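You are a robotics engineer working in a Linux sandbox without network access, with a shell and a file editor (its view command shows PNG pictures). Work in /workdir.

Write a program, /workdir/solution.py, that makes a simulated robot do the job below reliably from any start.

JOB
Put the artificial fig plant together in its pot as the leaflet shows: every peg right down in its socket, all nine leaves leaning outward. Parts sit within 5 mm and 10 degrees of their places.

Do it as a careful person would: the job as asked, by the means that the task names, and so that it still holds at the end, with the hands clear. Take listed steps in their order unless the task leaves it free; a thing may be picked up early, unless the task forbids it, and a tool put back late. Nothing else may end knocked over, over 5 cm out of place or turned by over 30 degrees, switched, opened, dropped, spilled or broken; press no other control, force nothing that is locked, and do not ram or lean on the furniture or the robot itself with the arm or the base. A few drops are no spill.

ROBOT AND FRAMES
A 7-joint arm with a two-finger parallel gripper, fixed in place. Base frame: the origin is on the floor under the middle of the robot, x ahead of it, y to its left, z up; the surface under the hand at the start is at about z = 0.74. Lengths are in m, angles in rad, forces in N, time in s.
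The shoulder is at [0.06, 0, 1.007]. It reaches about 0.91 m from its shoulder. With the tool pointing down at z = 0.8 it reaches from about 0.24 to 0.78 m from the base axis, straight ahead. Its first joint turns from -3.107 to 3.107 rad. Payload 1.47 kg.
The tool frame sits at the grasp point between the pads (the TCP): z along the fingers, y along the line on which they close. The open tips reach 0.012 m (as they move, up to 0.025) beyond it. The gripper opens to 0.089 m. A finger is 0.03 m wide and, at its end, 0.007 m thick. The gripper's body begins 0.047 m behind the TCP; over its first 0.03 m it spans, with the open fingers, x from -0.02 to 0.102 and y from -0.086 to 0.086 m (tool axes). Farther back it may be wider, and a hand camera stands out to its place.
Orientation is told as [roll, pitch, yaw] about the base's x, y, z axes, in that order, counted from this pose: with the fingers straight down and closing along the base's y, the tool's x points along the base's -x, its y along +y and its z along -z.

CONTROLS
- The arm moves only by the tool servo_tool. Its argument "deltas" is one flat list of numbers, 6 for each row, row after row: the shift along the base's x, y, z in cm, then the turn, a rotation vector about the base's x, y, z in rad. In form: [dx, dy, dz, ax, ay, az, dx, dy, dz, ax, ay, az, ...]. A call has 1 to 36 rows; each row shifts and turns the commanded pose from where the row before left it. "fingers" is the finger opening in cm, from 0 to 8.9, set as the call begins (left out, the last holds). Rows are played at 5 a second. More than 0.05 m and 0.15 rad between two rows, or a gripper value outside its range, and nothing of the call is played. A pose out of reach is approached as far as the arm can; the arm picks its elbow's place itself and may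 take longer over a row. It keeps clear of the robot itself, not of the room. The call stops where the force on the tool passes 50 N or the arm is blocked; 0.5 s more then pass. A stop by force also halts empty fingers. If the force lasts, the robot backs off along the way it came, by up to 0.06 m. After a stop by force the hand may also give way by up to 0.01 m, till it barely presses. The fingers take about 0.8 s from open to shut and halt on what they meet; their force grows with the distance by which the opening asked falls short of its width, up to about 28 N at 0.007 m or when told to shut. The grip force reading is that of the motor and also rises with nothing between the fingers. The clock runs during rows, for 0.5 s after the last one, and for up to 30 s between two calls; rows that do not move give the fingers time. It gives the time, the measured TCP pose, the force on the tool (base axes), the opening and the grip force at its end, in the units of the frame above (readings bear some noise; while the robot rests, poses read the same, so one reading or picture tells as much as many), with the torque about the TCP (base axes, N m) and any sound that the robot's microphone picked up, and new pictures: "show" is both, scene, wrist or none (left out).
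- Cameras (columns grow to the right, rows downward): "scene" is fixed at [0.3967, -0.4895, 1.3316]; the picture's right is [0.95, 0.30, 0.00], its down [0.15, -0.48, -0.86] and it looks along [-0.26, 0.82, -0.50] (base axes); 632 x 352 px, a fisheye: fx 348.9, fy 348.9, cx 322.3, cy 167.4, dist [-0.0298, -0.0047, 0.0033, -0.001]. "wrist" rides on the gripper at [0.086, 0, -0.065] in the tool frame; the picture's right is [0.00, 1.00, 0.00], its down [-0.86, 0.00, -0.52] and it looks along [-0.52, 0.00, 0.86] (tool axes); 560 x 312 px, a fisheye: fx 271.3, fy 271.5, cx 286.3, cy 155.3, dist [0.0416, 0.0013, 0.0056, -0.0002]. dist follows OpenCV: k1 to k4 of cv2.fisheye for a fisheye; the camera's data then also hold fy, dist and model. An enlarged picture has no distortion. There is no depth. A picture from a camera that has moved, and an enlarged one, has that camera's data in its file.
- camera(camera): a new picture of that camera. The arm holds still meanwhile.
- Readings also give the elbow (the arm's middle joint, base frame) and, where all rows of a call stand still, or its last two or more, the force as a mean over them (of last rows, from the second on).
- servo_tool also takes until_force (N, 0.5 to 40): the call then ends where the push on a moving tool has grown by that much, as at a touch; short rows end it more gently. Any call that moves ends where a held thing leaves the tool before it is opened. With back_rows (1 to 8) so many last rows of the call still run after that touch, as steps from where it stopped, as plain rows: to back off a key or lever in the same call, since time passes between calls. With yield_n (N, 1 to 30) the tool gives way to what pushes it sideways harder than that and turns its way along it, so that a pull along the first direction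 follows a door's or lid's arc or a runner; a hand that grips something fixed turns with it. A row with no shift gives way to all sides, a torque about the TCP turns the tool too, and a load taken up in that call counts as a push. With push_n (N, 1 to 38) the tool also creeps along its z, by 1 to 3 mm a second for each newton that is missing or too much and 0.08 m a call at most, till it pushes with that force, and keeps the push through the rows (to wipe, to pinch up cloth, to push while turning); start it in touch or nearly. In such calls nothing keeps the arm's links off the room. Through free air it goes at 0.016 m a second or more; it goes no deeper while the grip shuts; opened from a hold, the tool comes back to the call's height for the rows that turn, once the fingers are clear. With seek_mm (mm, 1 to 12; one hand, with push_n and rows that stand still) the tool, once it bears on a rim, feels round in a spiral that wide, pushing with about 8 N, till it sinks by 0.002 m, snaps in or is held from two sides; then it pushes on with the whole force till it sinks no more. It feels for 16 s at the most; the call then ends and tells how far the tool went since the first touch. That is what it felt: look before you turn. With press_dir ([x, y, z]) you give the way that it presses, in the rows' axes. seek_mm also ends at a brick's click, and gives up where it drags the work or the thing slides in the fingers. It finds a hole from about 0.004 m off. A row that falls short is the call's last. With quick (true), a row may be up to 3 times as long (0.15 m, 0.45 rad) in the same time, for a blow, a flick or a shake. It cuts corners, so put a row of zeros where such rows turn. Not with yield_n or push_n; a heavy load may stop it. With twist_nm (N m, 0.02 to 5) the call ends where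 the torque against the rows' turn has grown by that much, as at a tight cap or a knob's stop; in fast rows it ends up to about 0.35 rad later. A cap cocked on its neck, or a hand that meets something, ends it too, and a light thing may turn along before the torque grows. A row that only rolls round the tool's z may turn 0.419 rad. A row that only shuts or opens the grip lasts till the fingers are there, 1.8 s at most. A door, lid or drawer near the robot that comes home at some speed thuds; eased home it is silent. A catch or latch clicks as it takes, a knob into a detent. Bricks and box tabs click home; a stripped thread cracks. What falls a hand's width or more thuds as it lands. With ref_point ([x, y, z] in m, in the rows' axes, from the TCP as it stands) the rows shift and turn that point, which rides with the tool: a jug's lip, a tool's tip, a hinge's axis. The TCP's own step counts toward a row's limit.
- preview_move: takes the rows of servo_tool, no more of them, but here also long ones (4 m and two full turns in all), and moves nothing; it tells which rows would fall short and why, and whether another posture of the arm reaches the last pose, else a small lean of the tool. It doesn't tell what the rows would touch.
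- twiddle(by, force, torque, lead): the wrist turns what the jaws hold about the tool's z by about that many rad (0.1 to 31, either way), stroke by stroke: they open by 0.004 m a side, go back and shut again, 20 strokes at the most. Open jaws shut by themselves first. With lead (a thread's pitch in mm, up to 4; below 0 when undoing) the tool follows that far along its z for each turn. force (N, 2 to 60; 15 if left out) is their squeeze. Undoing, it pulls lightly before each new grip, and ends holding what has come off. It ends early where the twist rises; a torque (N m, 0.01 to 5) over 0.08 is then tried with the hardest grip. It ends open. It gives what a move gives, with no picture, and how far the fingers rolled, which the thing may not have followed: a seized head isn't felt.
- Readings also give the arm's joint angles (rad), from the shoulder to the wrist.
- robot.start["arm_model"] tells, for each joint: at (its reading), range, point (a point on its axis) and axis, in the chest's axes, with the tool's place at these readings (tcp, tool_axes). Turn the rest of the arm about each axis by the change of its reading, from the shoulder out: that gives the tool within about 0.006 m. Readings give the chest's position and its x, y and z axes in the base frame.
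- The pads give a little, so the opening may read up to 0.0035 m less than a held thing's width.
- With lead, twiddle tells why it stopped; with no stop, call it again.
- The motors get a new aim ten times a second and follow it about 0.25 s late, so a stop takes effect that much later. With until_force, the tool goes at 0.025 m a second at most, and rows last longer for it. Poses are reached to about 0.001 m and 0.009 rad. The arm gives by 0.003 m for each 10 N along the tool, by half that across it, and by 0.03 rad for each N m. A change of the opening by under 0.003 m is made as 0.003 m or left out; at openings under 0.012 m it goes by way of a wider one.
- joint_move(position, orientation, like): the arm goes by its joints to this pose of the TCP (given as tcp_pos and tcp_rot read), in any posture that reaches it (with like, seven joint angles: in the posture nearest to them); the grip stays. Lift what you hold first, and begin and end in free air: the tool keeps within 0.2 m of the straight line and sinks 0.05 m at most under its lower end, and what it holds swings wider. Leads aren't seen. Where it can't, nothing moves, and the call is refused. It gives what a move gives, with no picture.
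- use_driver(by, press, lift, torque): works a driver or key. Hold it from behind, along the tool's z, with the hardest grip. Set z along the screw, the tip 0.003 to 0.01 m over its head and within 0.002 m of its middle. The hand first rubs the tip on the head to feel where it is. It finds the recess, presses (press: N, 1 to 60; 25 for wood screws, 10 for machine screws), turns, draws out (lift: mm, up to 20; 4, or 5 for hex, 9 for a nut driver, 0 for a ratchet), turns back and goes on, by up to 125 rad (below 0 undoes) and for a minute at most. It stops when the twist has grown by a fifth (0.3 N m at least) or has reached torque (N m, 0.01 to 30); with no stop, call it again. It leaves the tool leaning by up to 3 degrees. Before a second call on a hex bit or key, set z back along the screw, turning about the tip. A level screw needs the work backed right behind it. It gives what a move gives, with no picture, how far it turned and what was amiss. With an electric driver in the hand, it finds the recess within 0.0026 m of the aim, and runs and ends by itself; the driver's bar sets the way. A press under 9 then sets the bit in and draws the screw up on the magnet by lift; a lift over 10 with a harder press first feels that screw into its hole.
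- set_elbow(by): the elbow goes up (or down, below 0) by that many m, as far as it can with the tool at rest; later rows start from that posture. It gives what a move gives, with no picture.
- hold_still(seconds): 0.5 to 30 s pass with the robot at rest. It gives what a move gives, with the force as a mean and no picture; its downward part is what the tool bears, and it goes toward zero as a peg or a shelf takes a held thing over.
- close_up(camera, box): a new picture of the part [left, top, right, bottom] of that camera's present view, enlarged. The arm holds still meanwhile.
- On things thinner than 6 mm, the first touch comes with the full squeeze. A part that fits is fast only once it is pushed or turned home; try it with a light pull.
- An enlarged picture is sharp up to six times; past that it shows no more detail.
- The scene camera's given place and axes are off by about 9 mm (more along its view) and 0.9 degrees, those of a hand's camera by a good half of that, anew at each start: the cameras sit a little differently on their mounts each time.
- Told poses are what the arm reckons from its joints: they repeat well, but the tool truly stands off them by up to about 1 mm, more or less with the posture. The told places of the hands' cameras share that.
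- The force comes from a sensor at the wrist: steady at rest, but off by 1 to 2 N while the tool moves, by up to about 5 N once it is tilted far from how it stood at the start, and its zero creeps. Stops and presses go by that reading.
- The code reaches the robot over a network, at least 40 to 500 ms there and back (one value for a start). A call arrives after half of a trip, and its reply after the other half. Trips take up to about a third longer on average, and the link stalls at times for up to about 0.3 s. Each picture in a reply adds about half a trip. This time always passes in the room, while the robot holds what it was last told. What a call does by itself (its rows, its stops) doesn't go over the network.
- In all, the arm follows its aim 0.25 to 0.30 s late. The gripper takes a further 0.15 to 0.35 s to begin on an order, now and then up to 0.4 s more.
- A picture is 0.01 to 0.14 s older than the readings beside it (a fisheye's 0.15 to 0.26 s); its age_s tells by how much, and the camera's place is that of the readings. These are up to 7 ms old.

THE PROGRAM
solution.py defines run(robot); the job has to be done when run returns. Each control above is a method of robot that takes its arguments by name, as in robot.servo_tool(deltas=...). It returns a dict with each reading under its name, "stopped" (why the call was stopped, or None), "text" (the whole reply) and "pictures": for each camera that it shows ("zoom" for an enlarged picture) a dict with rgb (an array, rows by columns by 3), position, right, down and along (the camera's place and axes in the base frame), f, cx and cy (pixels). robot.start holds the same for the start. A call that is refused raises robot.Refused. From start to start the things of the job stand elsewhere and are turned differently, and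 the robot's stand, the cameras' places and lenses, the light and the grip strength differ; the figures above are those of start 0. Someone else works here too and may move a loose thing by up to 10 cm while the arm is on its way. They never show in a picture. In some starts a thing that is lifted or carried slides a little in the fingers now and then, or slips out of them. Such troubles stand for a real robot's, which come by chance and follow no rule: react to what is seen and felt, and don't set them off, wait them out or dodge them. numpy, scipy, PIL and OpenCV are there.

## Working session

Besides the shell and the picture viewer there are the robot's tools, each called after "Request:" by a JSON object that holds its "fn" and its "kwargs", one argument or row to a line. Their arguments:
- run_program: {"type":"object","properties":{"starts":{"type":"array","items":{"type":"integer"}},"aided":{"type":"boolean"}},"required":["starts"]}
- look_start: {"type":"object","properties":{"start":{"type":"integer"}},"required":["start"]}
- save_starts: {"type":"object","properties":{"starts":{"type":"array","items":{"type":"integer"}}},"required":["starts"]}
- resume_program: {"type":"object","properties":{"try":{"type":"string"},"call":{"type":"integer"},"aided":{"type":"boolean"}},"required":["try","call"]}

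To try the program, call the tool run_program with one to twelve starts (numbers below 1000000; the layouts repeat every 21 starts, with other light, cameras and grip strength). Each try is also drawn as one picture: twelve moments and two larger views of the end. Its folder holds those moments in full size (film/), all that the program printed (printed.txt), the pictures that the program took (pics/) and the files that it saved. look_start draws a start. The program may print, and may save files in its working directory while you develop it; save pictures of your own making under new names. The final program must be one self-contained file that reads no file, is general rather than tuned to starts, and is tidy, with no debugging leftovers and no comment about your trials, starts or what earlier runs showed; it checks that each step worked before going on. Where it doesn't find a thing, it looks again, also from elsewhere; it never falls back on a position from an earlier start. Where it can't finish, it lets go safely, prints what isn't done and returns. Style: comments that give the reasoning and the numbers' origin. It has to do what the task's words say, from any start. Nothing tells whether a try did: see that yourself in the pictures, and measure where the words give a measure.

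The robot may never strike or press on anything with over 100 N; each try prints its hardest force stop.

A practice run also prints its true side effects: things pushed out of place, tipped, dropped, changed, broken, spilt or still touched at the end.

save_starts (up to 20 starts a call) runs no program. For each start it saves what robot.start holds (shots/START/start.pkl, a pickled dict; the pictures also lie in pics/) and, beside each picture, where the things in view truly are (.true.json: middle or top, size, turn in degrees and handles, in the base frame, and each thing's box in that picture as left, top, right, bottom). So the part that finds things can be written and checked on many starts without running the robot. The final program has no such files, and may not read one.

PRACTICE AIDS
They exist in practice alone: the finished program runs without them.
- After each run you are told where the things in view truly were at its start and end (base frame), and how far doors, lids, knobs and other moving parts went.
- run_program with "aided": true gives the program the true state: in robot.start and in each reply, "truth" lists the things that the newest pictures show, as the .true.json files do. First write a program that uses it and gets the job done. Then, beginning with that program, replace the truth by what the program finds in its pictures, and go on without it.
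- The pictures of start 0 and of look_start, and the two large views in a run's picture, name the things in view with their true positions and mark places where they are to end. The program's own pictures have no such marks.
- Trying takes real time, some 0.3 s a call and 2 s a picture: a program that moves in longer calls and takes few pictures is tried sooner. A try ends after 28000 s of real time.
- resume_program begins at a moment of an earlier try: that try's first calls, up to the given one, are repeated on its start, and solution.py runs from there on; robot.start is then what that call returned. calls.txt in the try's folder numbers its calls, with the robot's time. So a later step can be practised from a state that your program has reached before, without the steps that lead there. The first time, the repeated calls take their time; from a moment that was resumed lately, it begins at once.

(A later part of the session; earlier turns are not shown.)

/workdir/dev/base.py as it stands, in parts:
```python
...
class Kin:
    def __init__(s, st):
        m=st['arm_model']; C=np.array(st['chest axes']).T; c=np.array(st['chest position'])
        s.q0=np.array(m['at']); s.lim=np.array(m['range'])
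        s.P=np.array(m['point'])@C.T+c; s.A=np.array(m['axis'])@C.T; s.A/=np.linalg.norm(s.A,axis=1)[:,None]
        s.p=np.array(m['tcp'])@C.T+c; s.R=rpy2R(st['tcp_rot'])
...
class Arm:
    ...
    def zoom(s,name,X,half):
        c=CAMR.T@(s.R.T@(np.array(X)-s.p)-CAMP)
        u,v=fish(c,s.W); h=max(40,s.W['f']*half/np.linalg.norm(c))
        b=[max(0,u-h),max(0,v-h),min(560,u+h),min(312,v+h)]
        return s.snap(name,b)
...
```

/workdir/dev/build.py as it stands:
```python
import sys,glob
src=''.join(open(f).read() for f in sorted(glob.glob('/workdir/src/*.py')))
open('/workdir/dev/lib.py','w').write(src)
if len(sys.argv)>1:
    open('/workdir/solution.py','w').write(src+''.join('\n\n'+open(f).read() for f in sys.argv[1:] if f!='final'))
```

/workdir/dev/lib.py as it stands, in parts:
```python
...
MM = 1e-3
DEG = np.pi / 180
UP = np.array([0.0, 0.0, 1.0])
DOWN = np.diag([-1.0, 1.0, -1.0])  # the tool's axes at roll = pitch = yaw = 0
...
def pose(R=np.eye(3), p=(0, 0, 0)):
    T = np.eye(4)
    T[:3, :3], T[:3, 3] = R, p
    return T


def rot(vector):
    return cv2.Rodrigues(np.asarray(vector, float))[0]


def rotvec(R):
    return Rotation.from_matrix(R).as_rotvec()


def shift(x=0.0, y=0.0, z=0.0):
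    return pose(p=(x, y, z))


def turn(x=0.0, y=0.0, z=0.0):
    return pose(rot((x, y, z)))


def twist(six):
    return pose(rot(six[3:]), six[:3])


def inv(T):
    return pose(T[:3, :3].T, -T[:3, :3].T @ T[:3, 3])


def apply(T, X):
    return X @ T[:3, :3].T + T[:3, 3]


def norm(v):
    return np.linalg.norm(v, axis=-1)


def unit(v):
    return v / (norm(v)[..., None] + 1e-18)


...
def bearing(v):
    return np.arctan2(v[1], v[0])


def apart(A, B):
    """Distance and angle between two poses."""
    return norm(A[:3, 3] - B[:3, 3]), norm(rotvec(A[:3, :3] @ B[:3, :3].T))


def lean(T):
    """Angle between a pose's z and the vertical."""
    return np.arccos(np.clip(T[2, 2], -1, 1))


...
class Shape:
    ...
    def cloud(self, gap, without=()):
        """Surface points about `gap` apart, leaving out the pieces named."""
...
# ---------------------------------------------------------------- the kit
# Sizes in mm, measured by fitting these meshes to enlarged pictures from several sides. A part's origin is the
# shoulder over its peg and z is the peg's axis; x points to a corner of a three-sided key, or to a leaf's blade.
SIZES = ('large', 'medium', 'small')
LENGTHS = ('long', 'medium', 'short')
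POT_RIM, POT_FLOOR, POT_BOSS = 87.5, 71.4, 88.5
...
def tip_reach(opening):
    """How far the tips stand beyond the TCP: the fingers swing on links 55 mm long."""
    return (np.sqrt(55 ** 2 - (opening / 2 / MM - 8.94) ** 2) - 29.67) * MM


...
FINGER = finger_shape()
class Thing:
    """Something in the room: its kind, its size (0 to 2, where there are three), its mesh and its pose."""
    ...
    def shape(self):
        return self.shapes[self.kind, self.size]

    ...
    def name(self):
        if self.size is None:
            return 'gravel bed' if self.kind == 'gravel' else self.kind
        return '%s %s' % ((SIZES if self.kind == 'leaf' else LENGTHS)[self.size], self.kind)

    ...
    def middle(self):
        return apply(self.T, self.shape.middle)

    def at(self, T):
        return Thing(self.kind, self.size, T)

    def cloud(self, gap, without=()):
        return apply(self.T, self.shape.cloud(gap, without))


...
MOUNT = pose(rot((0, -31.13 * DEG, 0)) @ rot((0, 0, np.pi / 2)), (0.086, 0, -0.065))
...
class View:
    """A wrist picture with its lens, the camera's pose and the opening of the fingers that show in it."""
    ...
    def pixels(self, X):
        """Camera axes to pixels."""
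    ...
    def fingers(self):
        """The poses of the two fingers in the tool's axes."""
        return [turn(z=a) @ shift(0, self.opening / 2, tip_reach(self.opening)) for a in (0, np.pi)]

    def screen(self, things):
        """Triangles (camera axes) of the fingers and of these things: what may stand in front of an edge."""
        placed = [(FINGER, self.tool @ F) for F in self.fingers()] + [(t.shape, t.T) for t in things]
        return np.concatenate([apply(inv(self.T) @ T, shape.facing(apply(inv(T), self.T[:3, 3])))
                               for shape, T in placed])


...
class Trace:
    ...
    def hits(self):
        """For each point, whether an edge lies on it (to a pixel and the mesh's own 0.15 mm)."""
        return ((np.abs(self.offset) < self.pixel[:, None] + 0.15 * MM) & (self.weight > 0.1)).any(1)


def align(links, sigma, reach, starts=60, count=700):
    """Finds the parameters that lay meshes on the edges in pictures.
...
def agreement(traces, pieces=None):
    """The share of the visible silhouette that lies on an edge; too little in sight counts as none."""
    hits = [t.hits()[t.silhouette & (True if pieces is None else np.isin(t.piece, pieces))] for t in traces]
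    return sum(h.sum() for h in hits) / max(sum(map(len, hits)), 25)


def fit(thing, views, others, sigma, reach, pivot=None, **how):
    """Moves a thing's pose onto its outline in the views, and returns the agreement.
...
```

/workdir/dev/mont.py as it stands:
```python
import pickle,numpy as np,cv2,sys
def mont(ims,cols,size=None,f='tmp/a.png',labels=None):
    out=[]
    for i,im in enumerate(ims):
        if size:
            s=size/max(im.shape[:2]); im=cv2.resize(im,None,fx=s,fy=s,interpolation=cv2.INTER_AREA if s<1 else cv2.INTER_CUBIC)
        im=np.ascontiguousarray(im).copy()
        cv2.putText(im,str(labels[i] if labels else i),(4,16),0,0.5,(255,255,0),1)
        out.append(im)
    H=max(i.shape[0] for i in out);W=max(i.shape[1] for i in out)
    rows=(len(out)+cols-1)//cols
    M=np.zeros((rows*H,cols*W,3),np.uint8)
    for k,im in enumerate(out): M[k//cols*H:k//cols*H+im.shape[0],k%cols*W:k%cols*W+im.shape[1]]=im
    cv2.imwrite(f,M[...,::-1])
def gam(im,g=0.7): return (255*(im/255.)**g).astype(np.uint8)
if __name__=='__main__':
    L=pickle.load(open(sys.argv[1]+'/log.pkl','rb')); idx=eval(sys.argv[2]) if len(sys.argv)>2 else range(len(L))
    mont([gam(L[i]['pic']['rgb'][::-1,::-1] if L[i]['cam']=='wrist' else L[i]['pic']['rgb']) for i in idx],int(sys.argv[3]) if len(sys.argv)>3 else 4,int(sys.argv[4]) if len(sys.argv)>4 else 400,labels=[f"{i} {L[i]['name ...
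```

```bash
cd /workdir; cat > src/c_arm.py <<'E'


# ---------------------------------------------------------------- the arm

class Setback(Exception):
    """A step did not go as planned; the caller looks again and tries anew."""


class Joints:
    """The arm's kinematics, from robot.start['arm_model']."""
    SPARE = 0.08  # rad kept from each joint's end

    def __init__(self, start):
        model = start['arm_model']
        chest = pose(np.array(start['chest axes']).T, start['chest position'])
        self.zero = np.array(model['at'])
        self.low, self.high = np.array(model['range']).T + [[self.SPARE], [-self.SPARE]]
        self.points = apply(chest, np.array(model['point']))
        self.axes = unit(np.array(model['axis']) @ chest[:3, :3].T)
        self.tool = pose(told_pose(start)[:3, :3], apply(chest, np.array(model['tcp'])))

    def forward(self, q):
        """The tool's pose, and a point on each joint's axis with its direction."""
        R, t, points, axes = np.eye(3), np.zeros(3), [], []
        for point, axis, angle in zip(self.points, self.axes, q - self.zero):
            points.append(R @ point + t)
            axes.append(R @ axis)
            R = R @ rot(axis * angle)
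            t = points[-1] - R @ point
        return pose(R, t) @ self.tool, np.array(points), np.array(axes)

    def solve(self, T, q=None):
        """Joint angles for a tool pose, near q or else with the elbow up; None where there are none."""
        if norm(T[:3, 3] - 0.25 * T[:3, 2] - self.points[1]) > 0.74:  # the wrist is beyond the stretched arm
            return None
        if q is None:
            q = np.array([bearing(T[:3, 3] - 0.25 * T[:3, 2] - self.points[1]), 0.2, 0, 1.7, 0, 1.3, 0])
            R = self.forward(q)[0][:3, :3]
            axis = np.cross(R[:, 2], T[:3, 2])
            R = rot(unit(axis) * np.arctan2(norm(axis), R[:, 2] @ T[:3, 2])) @ R
            q[6] = np.arctan2(T[:3, 0] @ R[:, 1], T[:3, 0] @ R[:, 0])
            found = self.solve(T, q)
            if found is None and abs(q[6]) > 2.4:  # near the last joint's end: try its other end
                found = self.solve(T, np.r_[q[:6], -q[6]])
            return found
        q = np.clip(q, self.low, self.high)
        for count in range(40):
            now, points, axes = self.forward(q)
            miss = np.r_[T[:3, 3] - now[:3, 3], 0.3 * cv2.Rodrigues(T[:3, :3] @ now[:3, :3].T)[0][:, 0]]
            if norm(miss) < 0.5 * MM and count > 5:
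                return q
            J = np.r_[np.cross(axes, now[:3, 3] - points).T, 0.3 * axes.T]
            wish = np.array([0, 0, -0.4 * q[2] * (count < 5), 0, 0, 0, 0])
            for _ in range(2):  # a joint at its end is left out and the others make up for it
                step = wish + J.T @ np.linalg.solve(J @ J.T + 1e-4 * np.eye(6), miss - J @ wish)
                stuck = (q >= self.high) & (step > 0) | (q <= self.low) & (step < 0)
                if not stuck.any():
                    break
                J[:, stuck] = 0
            q = np.clip(q + step * min(1, 0.5 / (np.abs(step).max() + 1e-9)), self.low, self.high)
        return None

    def links(self, q):
        """Centres of balls, 0.06 m in radius, that cover the arm from the elbow to the wrist."""
        tool, points, axes = self.forward(q)
        bend = points[4] - axes[4] * ((points[4] - points[3]) @ axes[4])
        chain = [points[3], bend, points[4], apply(tool, UP * -0.25)]
        return np.concatenate([np.linspace(a, b, n) for a, b, n in zip(chain, chain[1:], (2, 7, 3))])


def told_pose(reply):
    return pose(Rotation.from_euler('xyz', reply['tcp_rot']).as_matrix() @ DOWN, reply['tcp_pos'])


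def between(A, B, f):
    return pose(rot(rotvec(B[:3, :3] @ A[:3, :3].T) * f) @ A[:3, :3], A[:3, 3] + (B[:3, 3] - A[:3, 3]) * f)


class Hand:
    """Moves the tool and takes pictures. T is the tool's pose: the joint readings are coarse (0.7 mm), so it
    comes from the camera's place in the last picture and the shifts commanded since."""

    def __init__(self, robot):
        self.robot = robot
        self.joints = Joints(robot.start)
        self.error = np.eye(4)
        self.lens = View(robot.start['pictures']['wrist'], robot.start['width'], self.error)
        self.reply, self.T = robot.start, self.lens.tool

    @property
    def opening(self):
        return self.reply['width']

    @property
    def q(self):
        return np.array(self.reply['joint angles'])

    @property
    def force(self):
        return np.array(self.reply['wrist_force'])

    def note(self, reply, aim):
        """Takes in a reply, and tells whether the tool got to its aim."""
        self.reply = reply
        distance, angle = apart(told_pose(reply), aim)
        arrived = not reply['stopped'] and distance < 4 * MM and angle < 0.03
        self.T = aim if arrived else told_pose(reply)
        return arrived

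    def follow(self, path, step=0.045, swing=0.14, rest=0, opening=None, **how):
        """Goes through the poses of a path in straight rows, then stands for `rest` rows."""
        poses = [self.T]
        for B in path:
            A = poses[-1]
            distance, angle = apart(A, B)
            n = int(np.ceil(max(distance / step, angle / swing, 1e-3)))
            poses += [between(A, B, (k + 1) / n) for k in range(n)]
        poses += poses[-1:] * rest
        if opening is not None:
            how['fingers'] = float(opening * 100)
        for first in range(0, len(poses) - 1, 36):
            part = poses[first:first + 37]
            rows = [np.r_[(B[:3, 3] - A[:3, 3]) * 100, rotvec(B[:3, :3] @ A[:3, :3].T)] for A, B in zip(part, part[1:])]
            if not self.note(self.robot.servo_tool(deltas=np.ravel(rows).tolist(), **how), part[-1]):
                return False
        return True

    def grip(self, opening, rest=1):
        self.follow([], rest=rest, opening=opening)
        return self.opening

    def repose(self, T, q):
        """Goes to a pose by the joints, to get into the posture q."""
        angles = Rotation.from_matrix(T[:3, :3] @ DOWN).as_euler('xyz')
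        try:
            return self.note(self.robot.joint_move(position=T[:3, 3].tolist(), orientation=angles.tolist(),
                                                   like=q.tolist()), T)
        except self.robot.Refused:
            return False

    def look(self, at=None, margin=0.0):
        """A wrist picture; enlarged round the points `at` (base frame) and `margin` metres more, if given."""
        if at is None:
            reply = self.robot.camera(camera='wrist')
        else:
            X = apply(inv(self.T @ MOUNT @ self.error), np.atleast_2d(at))
            u = np.clip(self.lens.pixels(X), 0, self.lens.size)
            # Past six times (94 px of the fisheye picture) an enlargement shows no more detail.
            side = np.clip(np.ptp(u, axis=0).max() + 2 * margin / norm(X).min() * self.lens.f[0], 94, self.lens.size[1])
            corner = np.clip((u.min(0) + u.max(0) - side) / 2, 0, self.lens.size - side)
            reply = self.robot.close_up(camera='wrist', box=np.r_[corner, corner + side].astype(int).tolist())
        view = View(next(iter(reply['pictures'].values())), self.opening, self.error)
        self.T = view.tool
        return view

    def calibrate(self, views, thing=None):
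        """Finds how the camera truly sits, from the fingers' outlines and, if given, from a thing that the views
        show from several sides."""
        links = []
        for view in views:
            links += [(view, FINGER, lambda x, F=F: inv(MOUNT @ self.error @ twist(x[:6])) @ F, np.zeros((0, 3, 3)))
                      for F in view.fingers()]
            if thing:
                links.append((view, thing.shape, lambda x, told=view.told:
                              inv(told @ self.error @ twist(x[:6])) @ thing.T @ twist(x[6:]), view.screen([])))
        if thing:
            x, traces = align(links, np.multiply([1, 1, 1, 0.4, 0.4, 0.4, 2, 2, 2, 0.3, 0.3, 2], ([MM] * 3 + [DEG] * 3) * 2),
                              2.5 * MM, starts=8)
            thing.T = thing.T @ twist(x[6:])
        else:  # the mount is off by about 6 mm and half a degree
            x, traces = align(links, [6 * MM] * 3 + [0.5 * DEG] * 3, 14 * MM, starts=300, count=400)
        self.error = self.error @ twist(x[:6])
        for view in views:
            view.T = view.told @ self.error
        return agreement(traces)


def viewpoint(target, distance, heading, slant, above=0.0):
    """The tool's pose that puts the camera at a distance from a target, facing along `heading` and `slant` from
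    straight down, with the target `above` rad from the picture's middle towards the fingers."""
    R = (turn(z=heading) @ turn(y=above + 31.13 * DEG - slant))[:3, :3] @ DOWN
    ray = np.array([np.cos(heading) * np.sin(slant), np.sin(heading) * np.sin(slant), -np.cos(slant)])
    return pose(R, target - ray * distance - R @ MOUNT[:3, 3])
E
cat > dev/aid.py <<'E'
# ---- development helpers
import pickle, time, os
def overlay(view,traces,z=1,flip=True):
    im=cv2.resize((255*(view.rgb/255.)**0.75).astype(np.uint8),None,fx=z,fy=z,interpolation=cv2.INTER_CUBIC)
    for t in traces:
        if t.view is view:
            for u,h in zip(t.u,t.hits()):
                x,y=np.round((u+0.5)*z-0.5).astype(int); im[y:y+2,x:x+2]=(255,255,0) if h else (255,0,0)
    return np.ascontiguousarray(im[::-1,::-1] if flip else im)
NSHOT=[0]
def shot(name,view,things=()):
    NSHOT[0]+=1
    cv2.imwrite('v%03d_%s.jpg'%(NSHOT[0],name.replace(' ','_')),overlay(view,[t for th in things for t in getattr(th,'traces',[])])[...,::-1])
def six(T): return np.round(np.r_[T[:3,3]/MM,rotvec(T[:3,:3])/DEG],2).tolist()
def from_truth(t):
    n=t['name']; c=np.array(t['centre']); R=turn(z=t['yaw']*DEG)
    if 'leaflet' in n: return Thing('leaflet',None,shift(c[0],c[1],0.74)@R@turn(z=np.pi/2))
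    if 'holder' in n: return Thing('holder',None,shift(c[0],c[1],0.74)@R@turn(z=np.pi/2))
    if 'pot' in n: return Thing('pot',None,shift(c[0],c[1],0.74)@R@turn(z=60*DEG))
    if 'gravel' in n: return Thing('gravel',None,shift(c[0],c[1],c[2]-0.008))
    if 'bud' in n: return Thing('bud',None,shift(c[0],c[1],c[2]-0.0185))
    if 'trunk' in n:
        th=Thing('trunk',LENGTHS.index(n.split()[0])); m=apply(turn(z=60*DEG),th.shape.corners); m=(m.min(0)+m.max(0))/2
        th.T=shift(*c)@R@shift(*-m)@turn(z=60*DEG); return th
    if 'leaf' in n:
        th=Thing('leaf',SIZES.index(n.split()[0])); th.T=shift(*c)@R@turn(y=t['tilt']*DEG)@shift(*-th.shape.middle); return th
E
cat > tmp/e1.py <<'E'
def grasp(zc,psi,beta,u,d,w):
    return shift(z=zc*MM)@turn(z=psi*DEG)@turn(y=-beta*DEG)@pose(DOWN)@shift(-u*MM,0,d*MM-tip_reach(w*MM))
class X:
  def __init__(s,robot):
    s.r=robot; s.h=Hand(robot); s.h.calibrate([View(robot.start['pictures']['wrist'],robot.start['width'],np.eye(4))])
    s.things=[t for t in map(from_truth,robot.start['truth']) if t]
  def get(s,kind,size=None,xy=None):
    c=[t for t in s.things if t.kind==kind and t.size==size]
    return c[0] if xy is None else min(c,key=lambda t:norm(t.middle[:2]-xy))
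  def travel(s,T,z,**kw):
    h=s.h; qb=h.joints.solve(T); qa=h.q; A=h.T
    if qb is None: raise Setback('ik')
    path=[]
    for f in np.linspace(0,1,9):
        P=between(A,T,f); P[:3,:3]=h.joints.forward(qa+(qb-qa)*f)[0][:3,:3] if 0<f<1 else P[:3,:3]; P[2,3]=max(z,P[2,3]); path.append(P)
    ok=h.follow(path+[T],rest=2,**kw)
    if not ok: print('travel short',h.reply['text'])
  def say(s,tag):
    r=s.h.reply; print(tag,'t',r['time'],'p',r['tcp_pos'],'F',r['wrist_force'],'M',r['moment'],'w',r['width'],'g',r['grip_force'],r['stopped'],{k:v for k,v in r.items() if k not in('text','truth','pictures','time','tcp_pos','tcp_rot','wrist_force','moment','width','grip_force','stopped','joint angles','elbow','chest position','chest axes') and not k.startswith('joints allow')})
  def calib(s):
    h=s.h; pot=s.get('pot'); c=apply(pot.T,UP*0.085); az=bearing(c); V=[]
    h.repose(h.T,h.joints.solve(h.T))
    for d,hd,sl,ab,w in [(0.30,110,25,0.0,0.06),(0.17,170,25,0.1,0.03),(0.17,250,30,0.1,0.015)]:
        s.travel(viewpoint(c,d,az+hd*DEG,sl*DEG,ab),0.95,opening=w); V.append(h.look(c,0.06))
    V.append(h.look(apply(h.T,UP*0.01),0.03))
    print('pot',fit(pot,V,[],[3,3,2,.3,.3,3],6*MM),six(h.error)); print('cal',h.calibrate(V,pot),six(h.error),six(pot.T))
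    for v in V: fit(pot.at(pot.T),[v],[],[1,1,1,.3,.3,1],MM)
  def pick(s,th,G,wopen,back=None):
    h=s.h; back=np.array([0,0,-1.]) if back is None else unit(np.array(back,float))
    s.travel(th.T@G@shift(*back*0.05),0.93,opening=wopen)
    for dist,sg,reach in((0.018,[2,2,2,2,2,2],5*MM),(0,[1,1,1,1,1,1],2*MM)):
        v=h.look(th.cloud(0.01),0.004); T0=th.T; a=fit(th,[v],s.things,sg,reach); print(' see',th.name,round(a,2),six(inv(T0)@th.T)); shot('see',v,[th])
        h.follow([th.T@G@shift(*back*dist)],step=0.012,rest=2)
    v=h.look(th.cloud(0.01),0.004); T0=th.T; a=fit(th,[v],s.things,[1]*6,1.5*MM); print(' at',round(a,2),six(inv(T0)@th.T),'tool err',six(inv(G)@inv(th.T)@h.T)); shot('at',v,[th])
    s.G=inv(th.T)@h.T; h.grip(0); s.say(' shut')
    up=th.T[:3,2] if lean(th.T)<0.2 else UP
    h.follow([shift(*up*0.025)@h.T],step=0.006); s.say(' lifted'); h.follow([shift(z=0.03)@h.T],rest=2)
    s.inhand(th,G)
  def inhand(s,th,G,v=None):
    h=s.h; v=v or h.look(apply(h.T@inv(s.G),th.shape.cloud(0.01)),0.004); th.T=h.T@inv(s.G)
    a=fit(th,[v],[],[1,1,1,2,2,2],3*MM,pivot=s.G@shift(z=0.018)); G1=inv(th.T)@h.T; print(' inhand',round(a,2),'change',six(inv(s.G)@G1),'vs plan',six(inv(G)@G1)); s.G=G1; shot('hand',v,[th])
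  def hover(s,th,G,base,seat,peg):
    h=s.h; s.travel(base.T@seat@shift(z=peg+0.03)@s.G,base.T[2,3]+0.17)
    for up in (0.012,0.004,0.0015):
        h.follow([base.T@seat@shift(z=peg+up)@s.G],step=0.008,rest=2); s.see(th,G,base,seat)
  def see(s,th,G,base,seat):
    h=s.h; v=h.look(np.r_[apply(h.T@inv(s.G),np.array([[0,0,-0.02],[0,0,0.05]])),apply(base.T@seat,np.array([[0,0,0.]])),apply(base.T,base.shape.cloud(0.01)[base.shape.cloud(0.01)[:,2]>seat[2,3]-0.02])],0.008)
    th.T=h.T@inv(s.G); T0=base.T; b=fit(base,[v],s.things,[1,1,1,.3,.3,1],2*MM); a=fit(th,[v],[base],[.5,.5,.5,1,1,1],1.5*MM,pivot=s.G@shift(z=0.018)); G1=inv(th.T)@h.T
    print(' base',round(b,2),six(inv(T0)@base.T),'held',round(a,2),six(inv(s.G)@G1),'\n   rel',six(inv(base.T@seat)@th.T)); s.G=G1; shot('hover',v,[th,base])
  def press(s,th,G,base,seat,n=12,dz=0.002,lim=35):
    h=s.h; T=base.T@seat@s.G; z0=(inv(base.T@seat)@h.T@inv(s.G))[2,3]
    for k in range(1,n+1):
        z=z0-k*dz; ok=h.follow([base.T@seat@shift(z=z)@s.G],rest=1); s.say('  z %.1f'%(z/MM))
        if h.force[2]>lim or not ok or z<-0.006: break
    s.see(th,G,base,seat)
  def free(s,th,G,base,seat,w):
    h=s.h; h.grip(w); s.say(' open'); h.follow([shift(z=0.03)@h.T],step=0.008,rest=2); s.say(' up')
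    v=h.look(np.r_[th.cloud(0.01),apply(base.T@seat,np.zeros((1,3)))],0.02); b=fit(base,[v],s.things,[1,1,1,.3,.3,1],2*MM); a=fit(th,[v],s.things,[1,1,2,1,1,1],3*MM)
    print(' placed',round(a,2),round(b,2),six(inv(base.T@seat)@th.T)); shot('placed',v,[th,base])
def best_turn(s,base,seats,G):
    def cost(S):
        q=s.h.joints.solve(base.T@S@G); return 9 if q is None else abs(q[6])
    return min(seats,key=cost)
def run(robot):
    s=X(robot); h=s.h; s.calib(); pot=s.get('pot')
    g=s.get('gravel'); G=grasp(11.5,np.degrees(bearing(g.T[:3,3]))+180,0,0,3.5,33); s.pick(g,G,0.05)
    seat=shift(z=POT_FLOOR*MM)@turn(z=-bearing(pot.T[:3,0])); s.hover(g,G,pot,seat,0.0171); s.press(g,G,pot,seat,7,0.003,8); s.free(g,G,pot,seat,0.045)
    t=s.get('trunk',0); G=grasp(58,np.degrees(bearing(t.T[:3,3])-bearing(t.T[:3,0]))+180,0,0,6.5,19); s.pick(t,G,0.036)
    seat=best_turn(s,pot,[shift(z=POT_BOSS*MM)@turn(z=k*120*DEG) for k in range(3)],G); s.hover(t,G,pot,seat,0.0194); s.press(t,G,pot,seat,16); s.free(t,G,pot,seat,0.03)
    l=s.get('leaf',0,(0.527,0.243)); G=grasp(9,0,12,-5.5,5.5,11); s.pick(l,G,0.024,(0.3,0,-1))
    seat=best_turn(s,t,[turn(z=(60+k*120)*DEG)@shift(0.035,0,0.0485) for k in range(3)],G); s.hover(l,G,t,seat,0.0149); s.press(l,G,t,seat,16,0.0015); s.free(l,G,t,seat,0.02)
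    pickle.dump((h.error,[(t.kind,t.size,t.T) for t in s.things]),open('state.pkl','wb'))
E
python3 dev/build.py dev/aid.py tmp/e1.py; cat > tmp/t2.py <<'E'
import sys,pickle,time; sys.path.insert(0,'dev')
from lib import *
s=pickle.load(open('shots/0/start.pkl','rb')); J=Joints(s)
for yaw in (0,3,8,20,90,180):
    t0=time.time(); q=J.solve(shift(0.5,0,0.85)@turn(z=yaw*DEG)@pose(DOWN)); print(yaw,q if q is None else q.round(2),round(time.time()-t0,4))
for r in (0.2,0.24,0.26,0.74,0.76,0.78,0.8): print(r,J.solve(shift(r,0,0.8)@turn(z=3.1)@pose(DOWN)))
print(J.links(q).round(2)); T=viewpoint(np.array([0.5,0,0.8]),0.2,3.0,0.5,0.2); print(apply(inv(T@MOUNT),np.array([0.5,0,0.8])))
E
python3 tmp/t2.py
```

```text
0 [ 1.11  0.17 -1.12  2.31  0.22  0.76  2.97] 0.0023
3 [ 0.94  0.13 -0.95  2.32  0.15  0.76  2.97] 0.0016
8 [ 0.29  0.08 -0.3   2.32  0.03  0.75  2.97] 0.0016
20 [ 0.    0.07 -0.    2.32 -0.    0.75  2.79] 0.0014
90 [ 0.    0.07 -0.    2.32 -0.    0.75  1.57] 0.0014
180 [ 0.    0.07  0.    2.32  0.    0.75 -0.  ] 0.0014
0.2 None
0.24 None
0.26 [ 0.79582368 -1.17440523 -1.15179908  3.07905    -1.12863388  1.20050289
  0.7755913 ]
0.74 [3.74290044e-04 9.25360576e-01 1.30197595e-04 1.14042983e+00
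 2.68738370e-04 1.07560563e+00 4.13524165e-02]
0.76 [3.57399064e-04 1.03465659e+00 1.51160531e-04 9.44042931e-01
 2.41612133e-04 1.16269287e+00 4.13769540e-02]
0.78 [3.36157751e-04 1.21459490e+00 2.11647614e-04 6.16228478e-01
 1.76225361e-04 1.31052188e+00 4.14215965e-02]
0.8 None
[[ 0.13 -0.    1.3 ]
 [ 0.19 -0.    1.35]
 [ 0.19 -0.    1.35]
 [ 0.23 -0.    1.31]
 [ 0.27 -0.    1.26]
 [ 0.31 -0.    1.22]
 [ 0.35 -0.    1.18]
 [ 0.39 -0.    1.14]
 [ 0.42 -0.    1.1 ]
 [ 0.42 -0.    1.1 ]
 [ 0.46 -0.    1.1 ]
 [ 0.5   0.    1.1 ]]
[-1.38777878e-17  3.97338662e-02  1.96013316e-01]
```

Request:
{"fn": "run_program", "kwargs": {
  "starts": [1],
  "aided": true
}}

```text
start 1: the program ran to its end; ended at 144 s after 107 calls; force stops 0; side effects: none; picture: runs/009_start1/film.png
truly, at the start (base frame, m): white plant pot middle [0.496, -0.13, 0.784], turned -95.0 degrees; gravel bed middle [0.309, -0.127, 0.748], turned -119.0 degrees; long trunk piece middle [0.361, 0.007, 0.782], turned -101.0 degrees; large plastic leaf middle [0.602, 0.092, 0.744], turned 68.0 degrees; large plastic leaf middle [0.527, 0.243, 0.797], turned 0.0 degrees; large plastic leaf middle [0.608, 0.386, 0.744], turned -26.0 degrees; medium trunk piece middle [0.274, 0.224, 0.777], turned 17.0 degrees; medium plastic leaf middle [0.551, -0.346, 0.8], turned 0.0 degrees; medium plastic leaf middle [0.551, -0.426, 0.8], turned 0.0 degrees; medium plastic leaf middle [0.551, -0.506, 0.8], turned 0.0 degrees; short trunk piece middle [0.375, 0.238, 0.778], turned 153.0 degrees; small plastic leaf middle [0.394, -0.254, 0.744], turned -24.0 degrees; small plastic leaf middle [0.293, -0.345, 0.744], turned 45.0 degrees; small plastic leaf middle [0.391, -0.471, 0.759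], turned -4.0 degrees; plastic bud middle [0.388, -0.522, 0.784], turned -90.0 degrees; stem holder middle [0.422, 0.243, 0.753], turned -90.0 degrees
truly, at the end (base frame, m): white plant pot middle [0.496, -0.13, 0.784], turned -95.0 degrees; gravel bed middle [0.496, -0.13, 0.82], turned -120.0 degrees; long trunk piece middle [0.494, -0.138, 0.852], turned -95.0 degrees; large plastic leaf middle [0.602, 0.092, 0.744], turned 68.0 degrees; large plastic leaf middle [0.419, -0.075, 0.905], turned 145.0 degrees; large plastic leaf middle [0.608, 0.386, 0.744], turned -26.0 degrees; medium trunk piece middle [0.274, 0.224, 0.777], turned 17.0 degrees; medium plastic leaf middle [0.551, -0.346, 0.8], turned 0.0 degrees; medium plastic leaf middle [0.551, -0.426, 0.8], turned 0.0 degrees; medium plastic leaf middle [0.551, -0.506, 0.8], turned 0.0 degrees; short trunk piece middle [0.375, 0.238, 0.778], turned 153.0 degrees; small plastic leaf middle [0.394, -0.254, 0.744], turned -24.0 degrees; small plastic leaf middle [0.293, -0.345, 0.744], turned 45.0 degrees; small plastic leaf middle [0.391, -0.471, 0.759], turned -4.0 degrees; plastic bud middle [0.388, -0.522, 0.784], turned -90.0 degrees; leaflet middle [0.726, -0.266, 0.873], turned -91.0 degrees
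0.34] vs plan [0.84, 0.0, -0.85, 0.02, 0.1, 0.59]
 base 0.98 [-0.35, 0.2, 0.08, 0.02, -0.05, 0.04] held 0.83 [0.03, 0.11, -0.08, 0.0, 0.07, -0.04] 
   rel [0.28, 0.18, 26.04, -0.17, -0.14, 0.27]
 base 0.95 [0.04, -0.08, -0.12, 0.01, 0.0, 0.0] held 0.85 [-0.0, 0.04, 0.01, 0.05, 0.02, -0.09] 
   rel [-0.09, -0.06, 18.7, -0.08, -0.17, -0.31]
 base 0.95 [-0.07, 0.02, 0.12, 0.0, -0.0, -0.02] held 0.85 [0.06, -0.05, -0.01, -0.1, -0.1, -0.04] 
   rel [-0.15, 0.13, 16.77, 0.32, 0.03, 0.13]
  z 15.3 t 126.5 p [0.4752, -0.1161, 0.9198] F [0.0, -0.1, 0.3] M [0.01, -0.02, 0.01] w 0.0125 g 28.1 None {}
  z 13.8 t 127.5 p [0.475, -0.1159, 0.9177] F [-0.1, 0.2, 0.2] M [-0.03, -0.03, 0.02] w 0.0125 g 28.5 None {}
  z 12.3 t 128.6 p [0.4752, -0.1161, 0.9167] F [-0.2, 0.3, 0.2] M [-0.04, -0.05, 0.02] w 0.0125 g 27.5 None {}
  z 10.8 t 129.7 p [0.4752, -0.1161, 0.9143] F [-0.2, 0.2, 0.1] M [-0.02, -0.05, 0.01] w 0.0125 g 27.8 None {}
  z 9.3 t 130.8 p [0.4753, -0.1162, 0.9135] F [-0.3, 0.0, 0.2] M [-0.01, -0.05, 0.01] w 0.0125 g 27.9 None {}
  z 7.8 t 131.8 p [0.4753, -0.1162, 0.9115] F [-0.3, -0.1, 0.0] M [0.01, -0.06, 0.01] w 0.0125 g 28.5 None {}
  z 6.3 t 132.9 p [0.4753, -0.116, 0.9105] F [-0.3, 0.1, 0.1] M [-0.01, -0.05, 0.01] w 0.0125 g 27.8 None {}
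  z 4.8 t 134.0 p [0.4755, -0.1159, 0.9085] F [-0.1, 0.0, 0.2] M [-0.01, -0.03, 0.02] w 0.0125 g 27.8 None {}
  z 3.3 t 135.1 p [0.4755, -0.1159, 0.9073] F [-0.2, -0.1, 0.1] M [0.01, -0.05, 0.01] w 0.0125 g 28.1 None {}
  z 1.8 t 136.2 p [0.4754, -0.1161, 0.9053] F [-0.6, 0.1, 0.2] M [-0.03, -0.09, 0.01] w 0.0125 g 27.9 None {}
  z 0.3 t 137.2 p [0.4754, -0.1162, 0.9043] F [-0.5, -0.1, 0.1] M [0.01, -0.08, 0.0] w 0.0125 g 28.5 None {}
  z -1.2 t 138.3 p [0.4754, -0.1161, 0.904] F [-1.0, 0.2, 2.8] M [0.05, 0.0, 0.01] w 0.0125 g 27.8 None {}
  z -2.7 t 139.4 p [0.4755, -0.116, 0.9039] F [-2.8, 1.1, 7.0] M [0.03, 0.08, 0.01] w 0.0125 g 28.0 None {}
  z -4.2 t 140.4 p [0.4755, -0.1159, 0.9039] F [-3.7, 1.1, 9.2] M [0.07, 0.11, 0.0] w 0.0125 g 28.3 None {}
 base 0.96 [0.09, 0.1, -0.03, -0.06, -0.25, -0.27] held 0.9 [-0.02, -0.15, -0.09, -0.72, 0.26, -0.23] 
   rel [-0.17, -0.24, -0.07, -0.87, -0.64, -0.45]
 open t 142.4 p [0.4754, -0.1159, 0.9039] F [-0.4, -0.1, 0.3] M [0.0, -0.07, 0.0] w 0.02 g 0.0 None {'mean force': [-0.43, -0.11, 0.5]}
 up t 144.3 p [0.4752, -0.116, 0.9296] F [-0.3, 0.1, -0.1] M [0.0, -0.05, 0.01] w 0.02 g 0.1 None {'mean force': [-0.36, 0.01, 0.03]}
 placed 0.92 0.75 [-0.49, 0.0, 1.31, -0.34, -1.4, -0.52]
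```

```bash
cd /workdir; sed 's/ p \[[^]]*\]//; s/None {}//' runs/009_start1/printed.txt | head -78 | cut -c1-150; cat > dev/vm.py <<'E'
import sys,glob,cv2; sys.path.insert(0,'/workdir/dev')
from mont import mont
fs=sorted(glob.glob(sys.argv[1]+'/v*.jpg')); idx=eval(sys.argv[2]) if len(sys.argv)>2 else range(len(fs))
if isinstance(idx,str): fs=[f for f in fs if idx in f]
else: fs=[fs[i] for i in idx if i<len(fs)]
mont([cv2.imread(f)[...,::-1] for f in fs],int(sys.argv[3]) if len(sys.argv)>3 else 4,int(sys.argv[4]) if len(sys.argv)>4 else 400,labels=[f.split('/')[-1][1:-4] for f in fs])
E
python3 dev/vm.py runs/009_start1 "[2,6,7,8,11,15,16,20,21,24,25,26]"
```

```text
pot 0.7164605137963844 [-4.42, -1.14, 11.81, 0.14, -0.14, -0.12]
cal 0.8498154981549816 [-4.22, -1.13, 12.09, 0.13, -0.32, -0.09] [495.64, -129.15, 739.7, 0.07, 0.04, -35.35]
 see gravel bed 0.92 [0.08, 1.05, -0.15, 0.11, 0.02, 0.81]
 see gravel bed 0.92 [-0.11, 0.06, 0.1, 0.05, 0.12, 0.12]
 at 0.92 [-0.0, 0.17, -0.28, -0.01, 0.11, 0.11] tool err [0.1, -0.49, 0.26, 0.13, 0.22, 0.18]
 shut t 33.6 F [0.0, -0.2, 0.0] M [-0.03, -0.03, 0.0] w 0.0336 g 27.5 None {'mean force': [-0.15, 0.05, 0.32]}
 lifted t 35.3 F [-0.3, 0.2, -0.7] M [-0.03, -0.05, 0.0] w 0.0336 g 27.1 
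 inhand 0.94 change [-0.03, 0.5, -0.14, -0.01, 0.03, 0.14] vs plan [0.06, 0.01, 0.12, 0.12, 0.25, 0.32]
 base 0.99 [-0.07, 0.29, -0.19, -0.03, -0.03, -0.04] held 0.94 [0.0, -0.02, -0.05, -0.06, -0.03, -0.03] 
   rel [0.27, -0.63, 29.52, 0.3, -0.08, 0.06]
 base 0.99 [-0.18, -0.04, -0.21, -0.05, -0.03, -0.05] held 0.95 [-0.01, -0.04, 0.04, -0.03, -0.04, 0.01] 
   rel [-0.27, -0.46, 21.38, -0.11, 0.01, 0.12]
 base 0.96 [-0.07, -0.0, 0.3, -0.0, 0.07, 0.27] held 0.93 [-0.0, -0.01, 0.05, 0.02, -0.06, -0.04] 
   rel [-0.09, 0.41, 18.25, -0.14, -0.04, -0.18]
  z 15.3 t 46.5 F [0.0, 0.6, -0.6] M [-0.09, 0.0, 0.0] w 0.0336 g 27.6 
  z 12.3 t 47.5 F [-0.1, 0.3, -0.4] M [-0.05, -0.03, 0.0] w 0.0336 g 27.5 
  z 9.3 t 48.6 F [0.0, 0.2, -0.6] M [-0.03, 0.0, 0.0] w 0.0336 g 27.7 
  z 6.3 t 49.7 F [-0.1, 0.2, -0.5] M [-0.03, -0.02, 0.0] w 0.0336 g 27.6 
  z 3.3 t 50.8 F [0.0, 0.1, -0.5] M [-0.02, -0.01, 0.0] w 0.0336 g 27.1 
  z 0.3 t 51.9 F [0.4, 0.4, 0.3] M [-0.06, 0.03, 0.01] w 0.0336 g 27.5 
  z -2.7 t 52.9 F [-1.3, 0.4, 5.9] M [0.03, 0.05, 0.0] w 0.0336 g 27.1 
 base 0.98 [0.15, 0.03, -0.25, 0.01, -0.04, 0.03] held 0.93 [0.24, -0.03, -0.37, 0.05, 0.53, -0.04] 
   rel [0.32, -0.25, 0.42, 0.17, 0.36, -0.2]
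 open t 55.1 F [0.2, 0.3, 0.3] M [-0.05, 0.02, 0.0] w 0.0448 g 0.1 None {'mean force': [0.08, 0.22, 0.42]}
 up t 57.0 F [-0.1, 0.4, -0.1] M [-0.06, -0.02, -0.01] w 0.0448 g 0.0 None {'mean force': [-0.19, 0.23, -0.04]}
 placed 0.93 0.97 [0.51, -0.22, 0.81, 0.49, 0.07, -0.3]
 see long trunk 0.97 [0.1, 0.43, -0.79, -0.0, -0.04, 0.14]
 see long trunk 0.97 [-0.25, 0.02, 0.16, -0.02, 0.02, 0.03]
 at 0.98 [-0.07, -0.13, -0.08, -0.0, -0.05, -0.01] tool err [-0.17, 0.23, -0.4, -0.08, 0.06, -0.18]
 shut t 65.9 F [0.2, 0.1, 0.2] M [-0.02, 0.02, 0.0] w 0.0208 g 27.7 None {'mean force': [0.11, 0.14, 0.16]}
 lifted t 67.6 F [-0.1, 0.2, -0.3] M [-0.03, -0.03, 0.0] w 0.0208 g 28.0 
 inhand 0.98 change [0.04, -0.56, -0.05, -0.39, 0.04, 0.37] vs plan [-0.13, -0.33, -0.45, -0.48, 0.11, 0.19]
 base 0.95 [0.14, 0.11, 0.45, 0.03, -0.06, -0.11] held 0.94 [0.01, 0.02, -0.06, 0.01, -0.04, -0.05] 
   rel [0.05, -0.25, 30.3, 0.0, -0.21, 0.11]
 base 0.94 [-0.08, -0.29, -0.14, -0.01, 0.03, -0.01] held 0.94 [-0.01, 0.01, 0.02, 0.0, -0.0, 0.03] 
   rel [-0.32, -0.26, 24.27, -0.07, 0.25, 0.16]
 base 0.94 [-0.09, -0.09, -0.12, -0.0, 0.03, -0.18] held 0.95 [0.01, 0.01, -0.0, 0.01, -0.0, -0.0] 
   rel [0.24, 0.54, 20.35, -0.03, -0.24, 0.31]
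  z 18.4 t 78.3 F [0.0, 0.3, -0.5] M [-0.05, -0.01, 0.0] w 0.0208 g 27.7 
  z 16.4 t 79.4 F [0.5, 0.3, -0.2] M [-0.04, -0.03, 0.01] w 0.0208 g 28.1 
  z 14.4 t 80.4 F [0.4, 0.3, 0.0] M [-0.05, -0.02, 0.01] w 0.0208 g 27.6 
  z 12.4 t 81.5 F [0.4, -0.2, -0.3] M [0.02, -0.02, 0.01] w 0.0208 g 28.2 
  z 10.4 t 82.6 F [0.0, 0.0, -0.1] M [0.0, -0.02, 0.0] w 0.0208 g 28.3 
  z 8.4 t 83.7 F [0.0, 0.0, -0.3] M [0.0, -0.03, 0.01] w 0.0208 g 27.4 
  z 6.4 t 84.7 F [-0.2, 0.0, -0.3] M [-0.01, -0.04, 0.01] w 0.0208 g 27.7 
  z 4.4 t 85.8 F [-0.1, 0.3, -0.2] M [-0.04, -0.03, 0.0] w 0.0208 g 27.9 
  z 2.4 t 86.9 F [-0.1, 0.2, -0.2] M [-0.03, -0.01, 0.0] w 0.0208 g 28.0 
  z 0.4 t 88.0 F [0.2, 0.0, -0.3] M [-0.01, 0.01, 0.0] w 0.0208 g 28.3 
  z -1.6 t 89.0 F [0.1, -0.1, 2.6] M [0.01, -0.01, 0.0] w 0.0208 g 28.7 
  z -3.6 t 90.1 F [-1.5, 0.5, 6.4] M [0.01, 0.06, 0.0] w 0.0208 g 28.0 
  z -5.6 t 91.2 F [-2.8, 0.9, 9.9] M [0.03, 0.16, 0.0] w 0.0208 g 27.7 
 base 0.98 [0.13, 0.19, 0.01, -0.0, 0.01, 0.04] held 0.94 [-0.03, -0.01, 0.04, 0.01, 0.03, 0.08] 
   rel [0.52, 0.14, -0.34, -0.12, 0.24, -0.17]
 open t 93.6 F [0.1, -0.1, 0.2] M [0.01, 0.0, 0.01] w 0.0296 g 0.0 None {'mean force': [0.02, 0.16, 0.62]}
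 up t 95.5 F [0.0, 0.1, 0.0] M [-0.02, 0.0, 0.0] w 0.0301 g 0.0 None {'mean force': [-0.19, 0.2, 0.13]}
 placed 0.92 0.98 [0.69, 0.23, -0.24, -0.03, -0.06, -0.26]
 see large leaf 0.99 [0.49, 0.28, -1.16, -0.35, -0.31, 0.28]
 see large leaf 0.96 [-0.13, 0.37, 0.03, 0.06, 0.03, -0.15]
 at 0.97 [0.95, -0.29, -0.42, 0.12, -0.31, 0.23] tool err [0.8, 0.0, -0.84, -0.06, 0.2, 0.25]
 shut t 107.9 F [-0.6, 0.3, 0.1] M [-0.03, -0.1, -0.01] w 0.0125 g 27.6 None {'mean force': [-0.5, 0.19, 0.11]}
 lifted t 109.6 F [-0.4, 0.0, -0.3] M [-0.01, -0.06, -0.01] w 0.0125 g 28.2 
 inhand 0.91 change [0.03, 0.0, -0.0, 0.08, -0.1, 0.34] vs plan [0.84, 0.0, -0.85, 0.02, 0.1, 0.59]
 base 0.98 [-0.35, 0.2, 0.08, 0.02, -0.05, 0.04] held 0.83 [0.03, 0.11, -0.08, 0.0, 0.07, -0.04] 
   rel [0.28, 0.18, 26.04, -0.17, -0.14, 0.27]
 base 0.95 [0.04, -0.08, -0.12, 0.01, 0.0, 0.0] held 0.85 [-0.0, 0.04, 0.01, 0.05, 0.02, -0.09] 
   rel [-0.09, -0.06, 18.7, -0.08, -0.17, -0.31]
 base 0.95 [-0.07, 0.02, 0.12, 0.0, -0.0, -0.02] held 0.85 [0.06, -0.05, -0.01, -0.1, -0.1, -0.04] 
   rel [-0.15, 0.13, 16.77, 0.32, 0.03, 0.13]
  z 15.3 t 126.5 F [0.0, -0.1, 0.3] M [0.01, -0.02, 0.01] w 0.0125 g 28.1 
  z 13.8 t 127.5 F [-0.1, 0.2, 0.2] M [-0.03, -0.03, 0.02] w 0.0125 g 28.5 
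  z 12.3 t 128.6 F [-0.2, 0.3, 0.2] M [-0.04, -0.05, 0.02] w 0.0125 g 27.5 
  z 10.8 t 129.7 F [-0.2, 0.2, 0.1] M [-0.02, -0.05, 0.01] w 0.0125 g 27.8 
  z 9.3 t 130.8 F [-0.3, 0.0, 0.2] M [-0.01, -0.05, 0.01] w 0.0125 g 27.9 
  z 7.8 t 131.8 F [-0.3, -0.1, 0.0] M [0.01, -0.06, 0.01] w 0.0125 g 28.5 
  z 6.3 t 132.9 F [-0.3, 0.1, 0.1] M [-0.01, -0.05, 0.01] w 0.0125 g 27.8 
  z 4.8 t 134.0 F [-0.1, 0.0, 0.2] M [-0.01, -0.03, 0.02] w 0.0125 g 27.8 
  z 3.3 t 135.1 F [-0.2, -0.1, 0.1] M [0.01, -0.05, 0.01] w 0.0125 g 28.1 
  z 1.8 t 136.2 F [-0.6, 0.1, 0.2] M [-0.03, -0.09, 0.01] w 0.0125 g 27.9 
```

View /workdir/tmp/a.png

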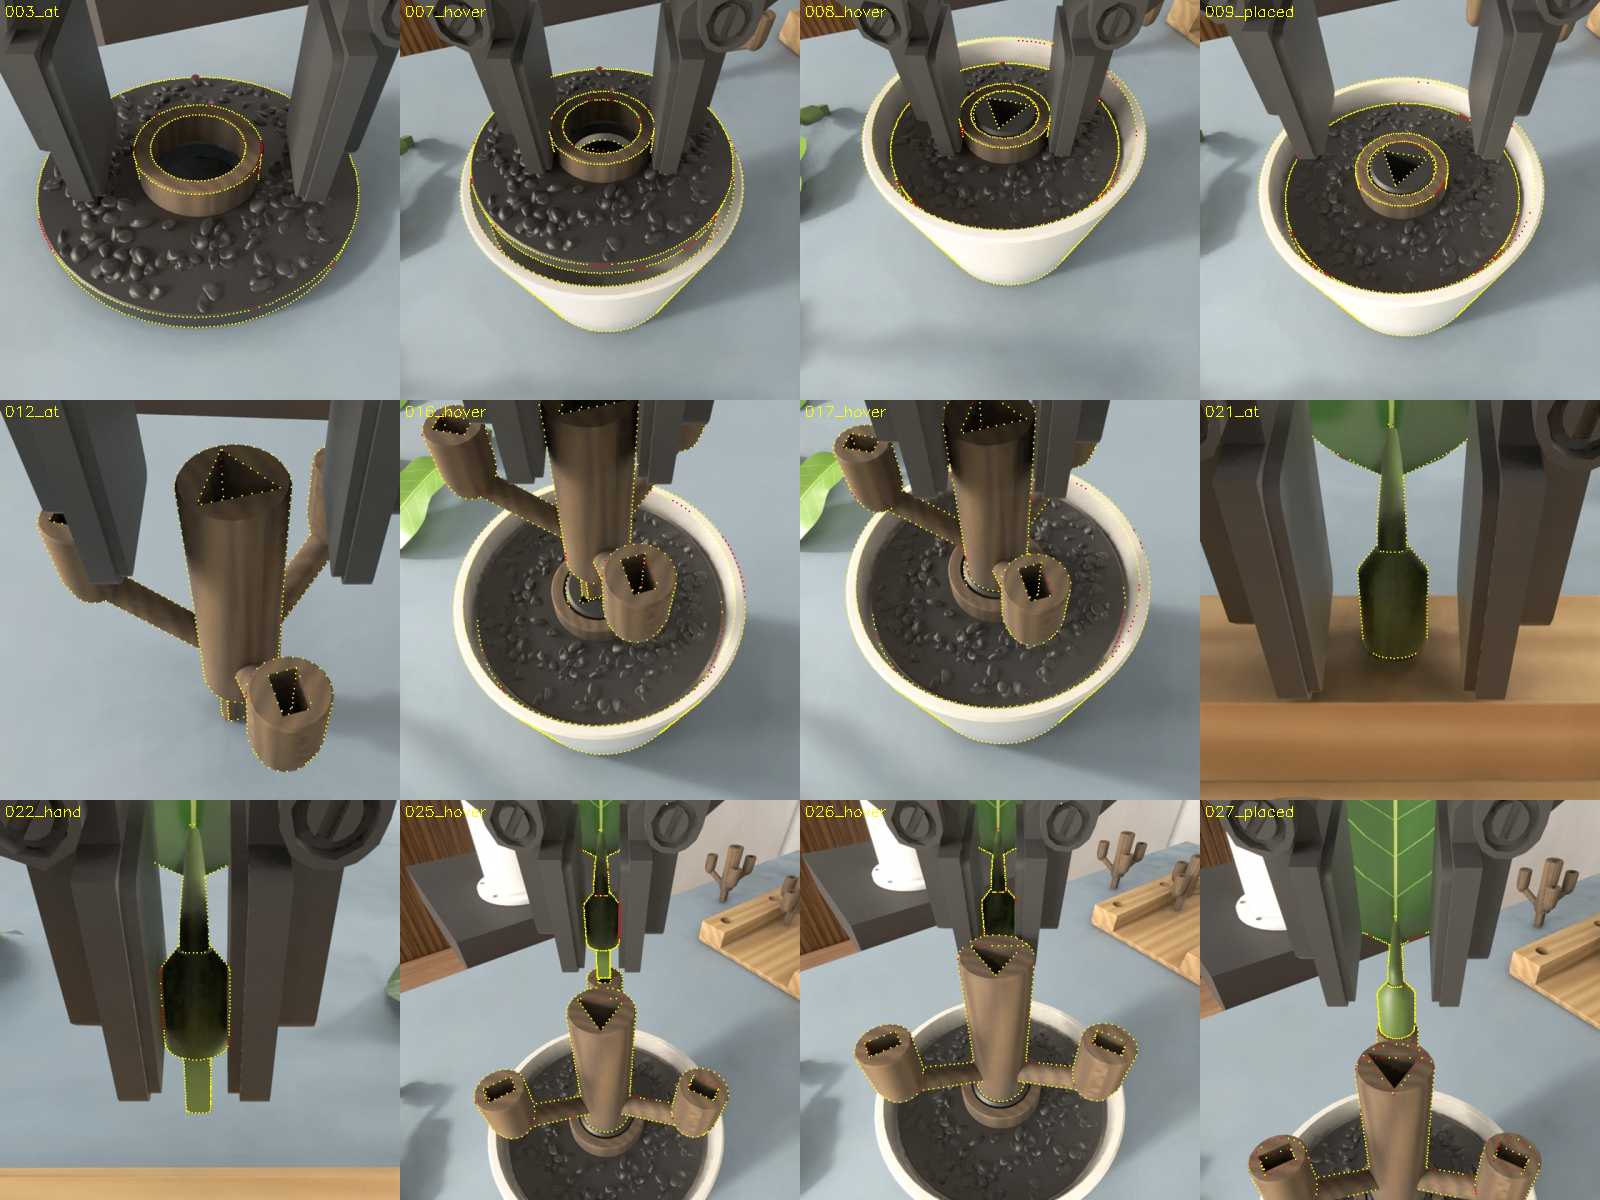

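```bash
cd /workdir; ls runs/009_start1/pics | grep png | tr '\n' ' '; cat runs/009_start1/pics/$(ls runs/009_start1/pics | grep zoom.json | tail -1); cat > tmp/t3.py <<'E'
import sys,pickle,glob,json; sys.path.insert(0,'dev')
exec(open('dev/lib.py').read()); exec(open('dev/aid.py').read()); from mont import mont
err,th=pickle.load(open('runs/009_start1/state.pkl','rb')); th=[Thing(*t) for t in th]
fs=sorted(glob.glob('runs/009_start1/pics/*zoom.png'))[4:]
def V(i,w):
    j=json.load(open(fs[i][:-3]+'json')); j['rgb']=cv2.imread(fs[i])[...,::-1]; return View(j,w,err)
s=pickle.load(open('shots/1/start.pkl','rb'))
L=Thing('leaf',0,shift(0.527,0.243,0.797)@turn(y=4*DEG)); L.T=L.T@shift(*-L.shape.middle)
H=[t for t in th if t.kind=='holder']; vs=[V(i,0.024) for i in (18,19,20)]
print(fit(L,vs,H,[2]*6,4*MM),six(L.T))
for v in vs:
    l=L.at(L.T); a=fit(l,[v],H,[2]*6,1.5*MM); print(round(a,2),six(inv(L.T)@l.T))
ims=[overlay(v,L.traces) for v in vs]
v=V(26,0.02); tr=[t for t in th if t.kind=='trunk' and t.size==0][0]; l=[t for t in th if t.kind=='leaf' and t.T[2,3]>0.85][0]; pot=[t for t in th if t.kind=='pot'][0]
print(fit(tr,[v],th,[1,1,1,2,2,2],4*MM),six(inv(pot.T)@tr.T)); print(fit(l,[v],th,[1,1,1,2,5,2],4*MM,pivot=np.eye(4)),six(inv(tr.T@turn(z=180*DEG)@shift(.035,0,.0485))@l.T))
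ims.append(overlay(v,tr.traces+l.traces)); mont(ims,4,450)
E
python3 tmp/t3.py
```

```text
000_scene.png 000_wrist.png 005_zoom.png 008_zoom.png 011_zoom.png 012_zoom.png 015_zoom.png 017_zoom.png 019_zoom.png 024_zoom.png 028_zoom.png 030_zoom.png 032_zoom.png 042_zoom.png 046_zoom.png 048_zoom.png 051_zoom.png 053_zoom.png 058_zoom.png 062_zoom.png 064_zoom.png 066_zoom.png 083_zoom.png 087_zoom.png 090_zoom.png 092_zoom.png 094_zoom.png 099_zoom.png 104_zoom.png 106_zoom.png 108_zoom.png 126_zoom.png 129_zoom.png {"position": [0.5548, -0.1726, 0.975], "right": [-0.5899, -0.8074, -0.0017], "down": [-0.5909, 0.4303, 0.6824], "along": [-0.5502, 0.4035, -0.731], "f": 541.2, "cx": 263.2, "cy": 182.6, "age_s": 0.189}0.8692307692307693 [472.41, 243.43, 765.71, 0.04, 3.51, 0.83]
0.98 [-0.33, -0.12, 0.14, -0.22, 0.38, -0.21]
0.98 [-0.84, 0.23, 0.39, -0.23, 0.54, -0.5]
0.98 [0.69, -0.05, -0.25, -0.04, -0.2, -0.15]
0.9464285714285714 [-0.67, 0.48, 88.43, -0.02, -2.87, -0.26]
0.9575757575757575 [0.03, 0.04, 0.7, -0.05, -1.14, -0.21]
```

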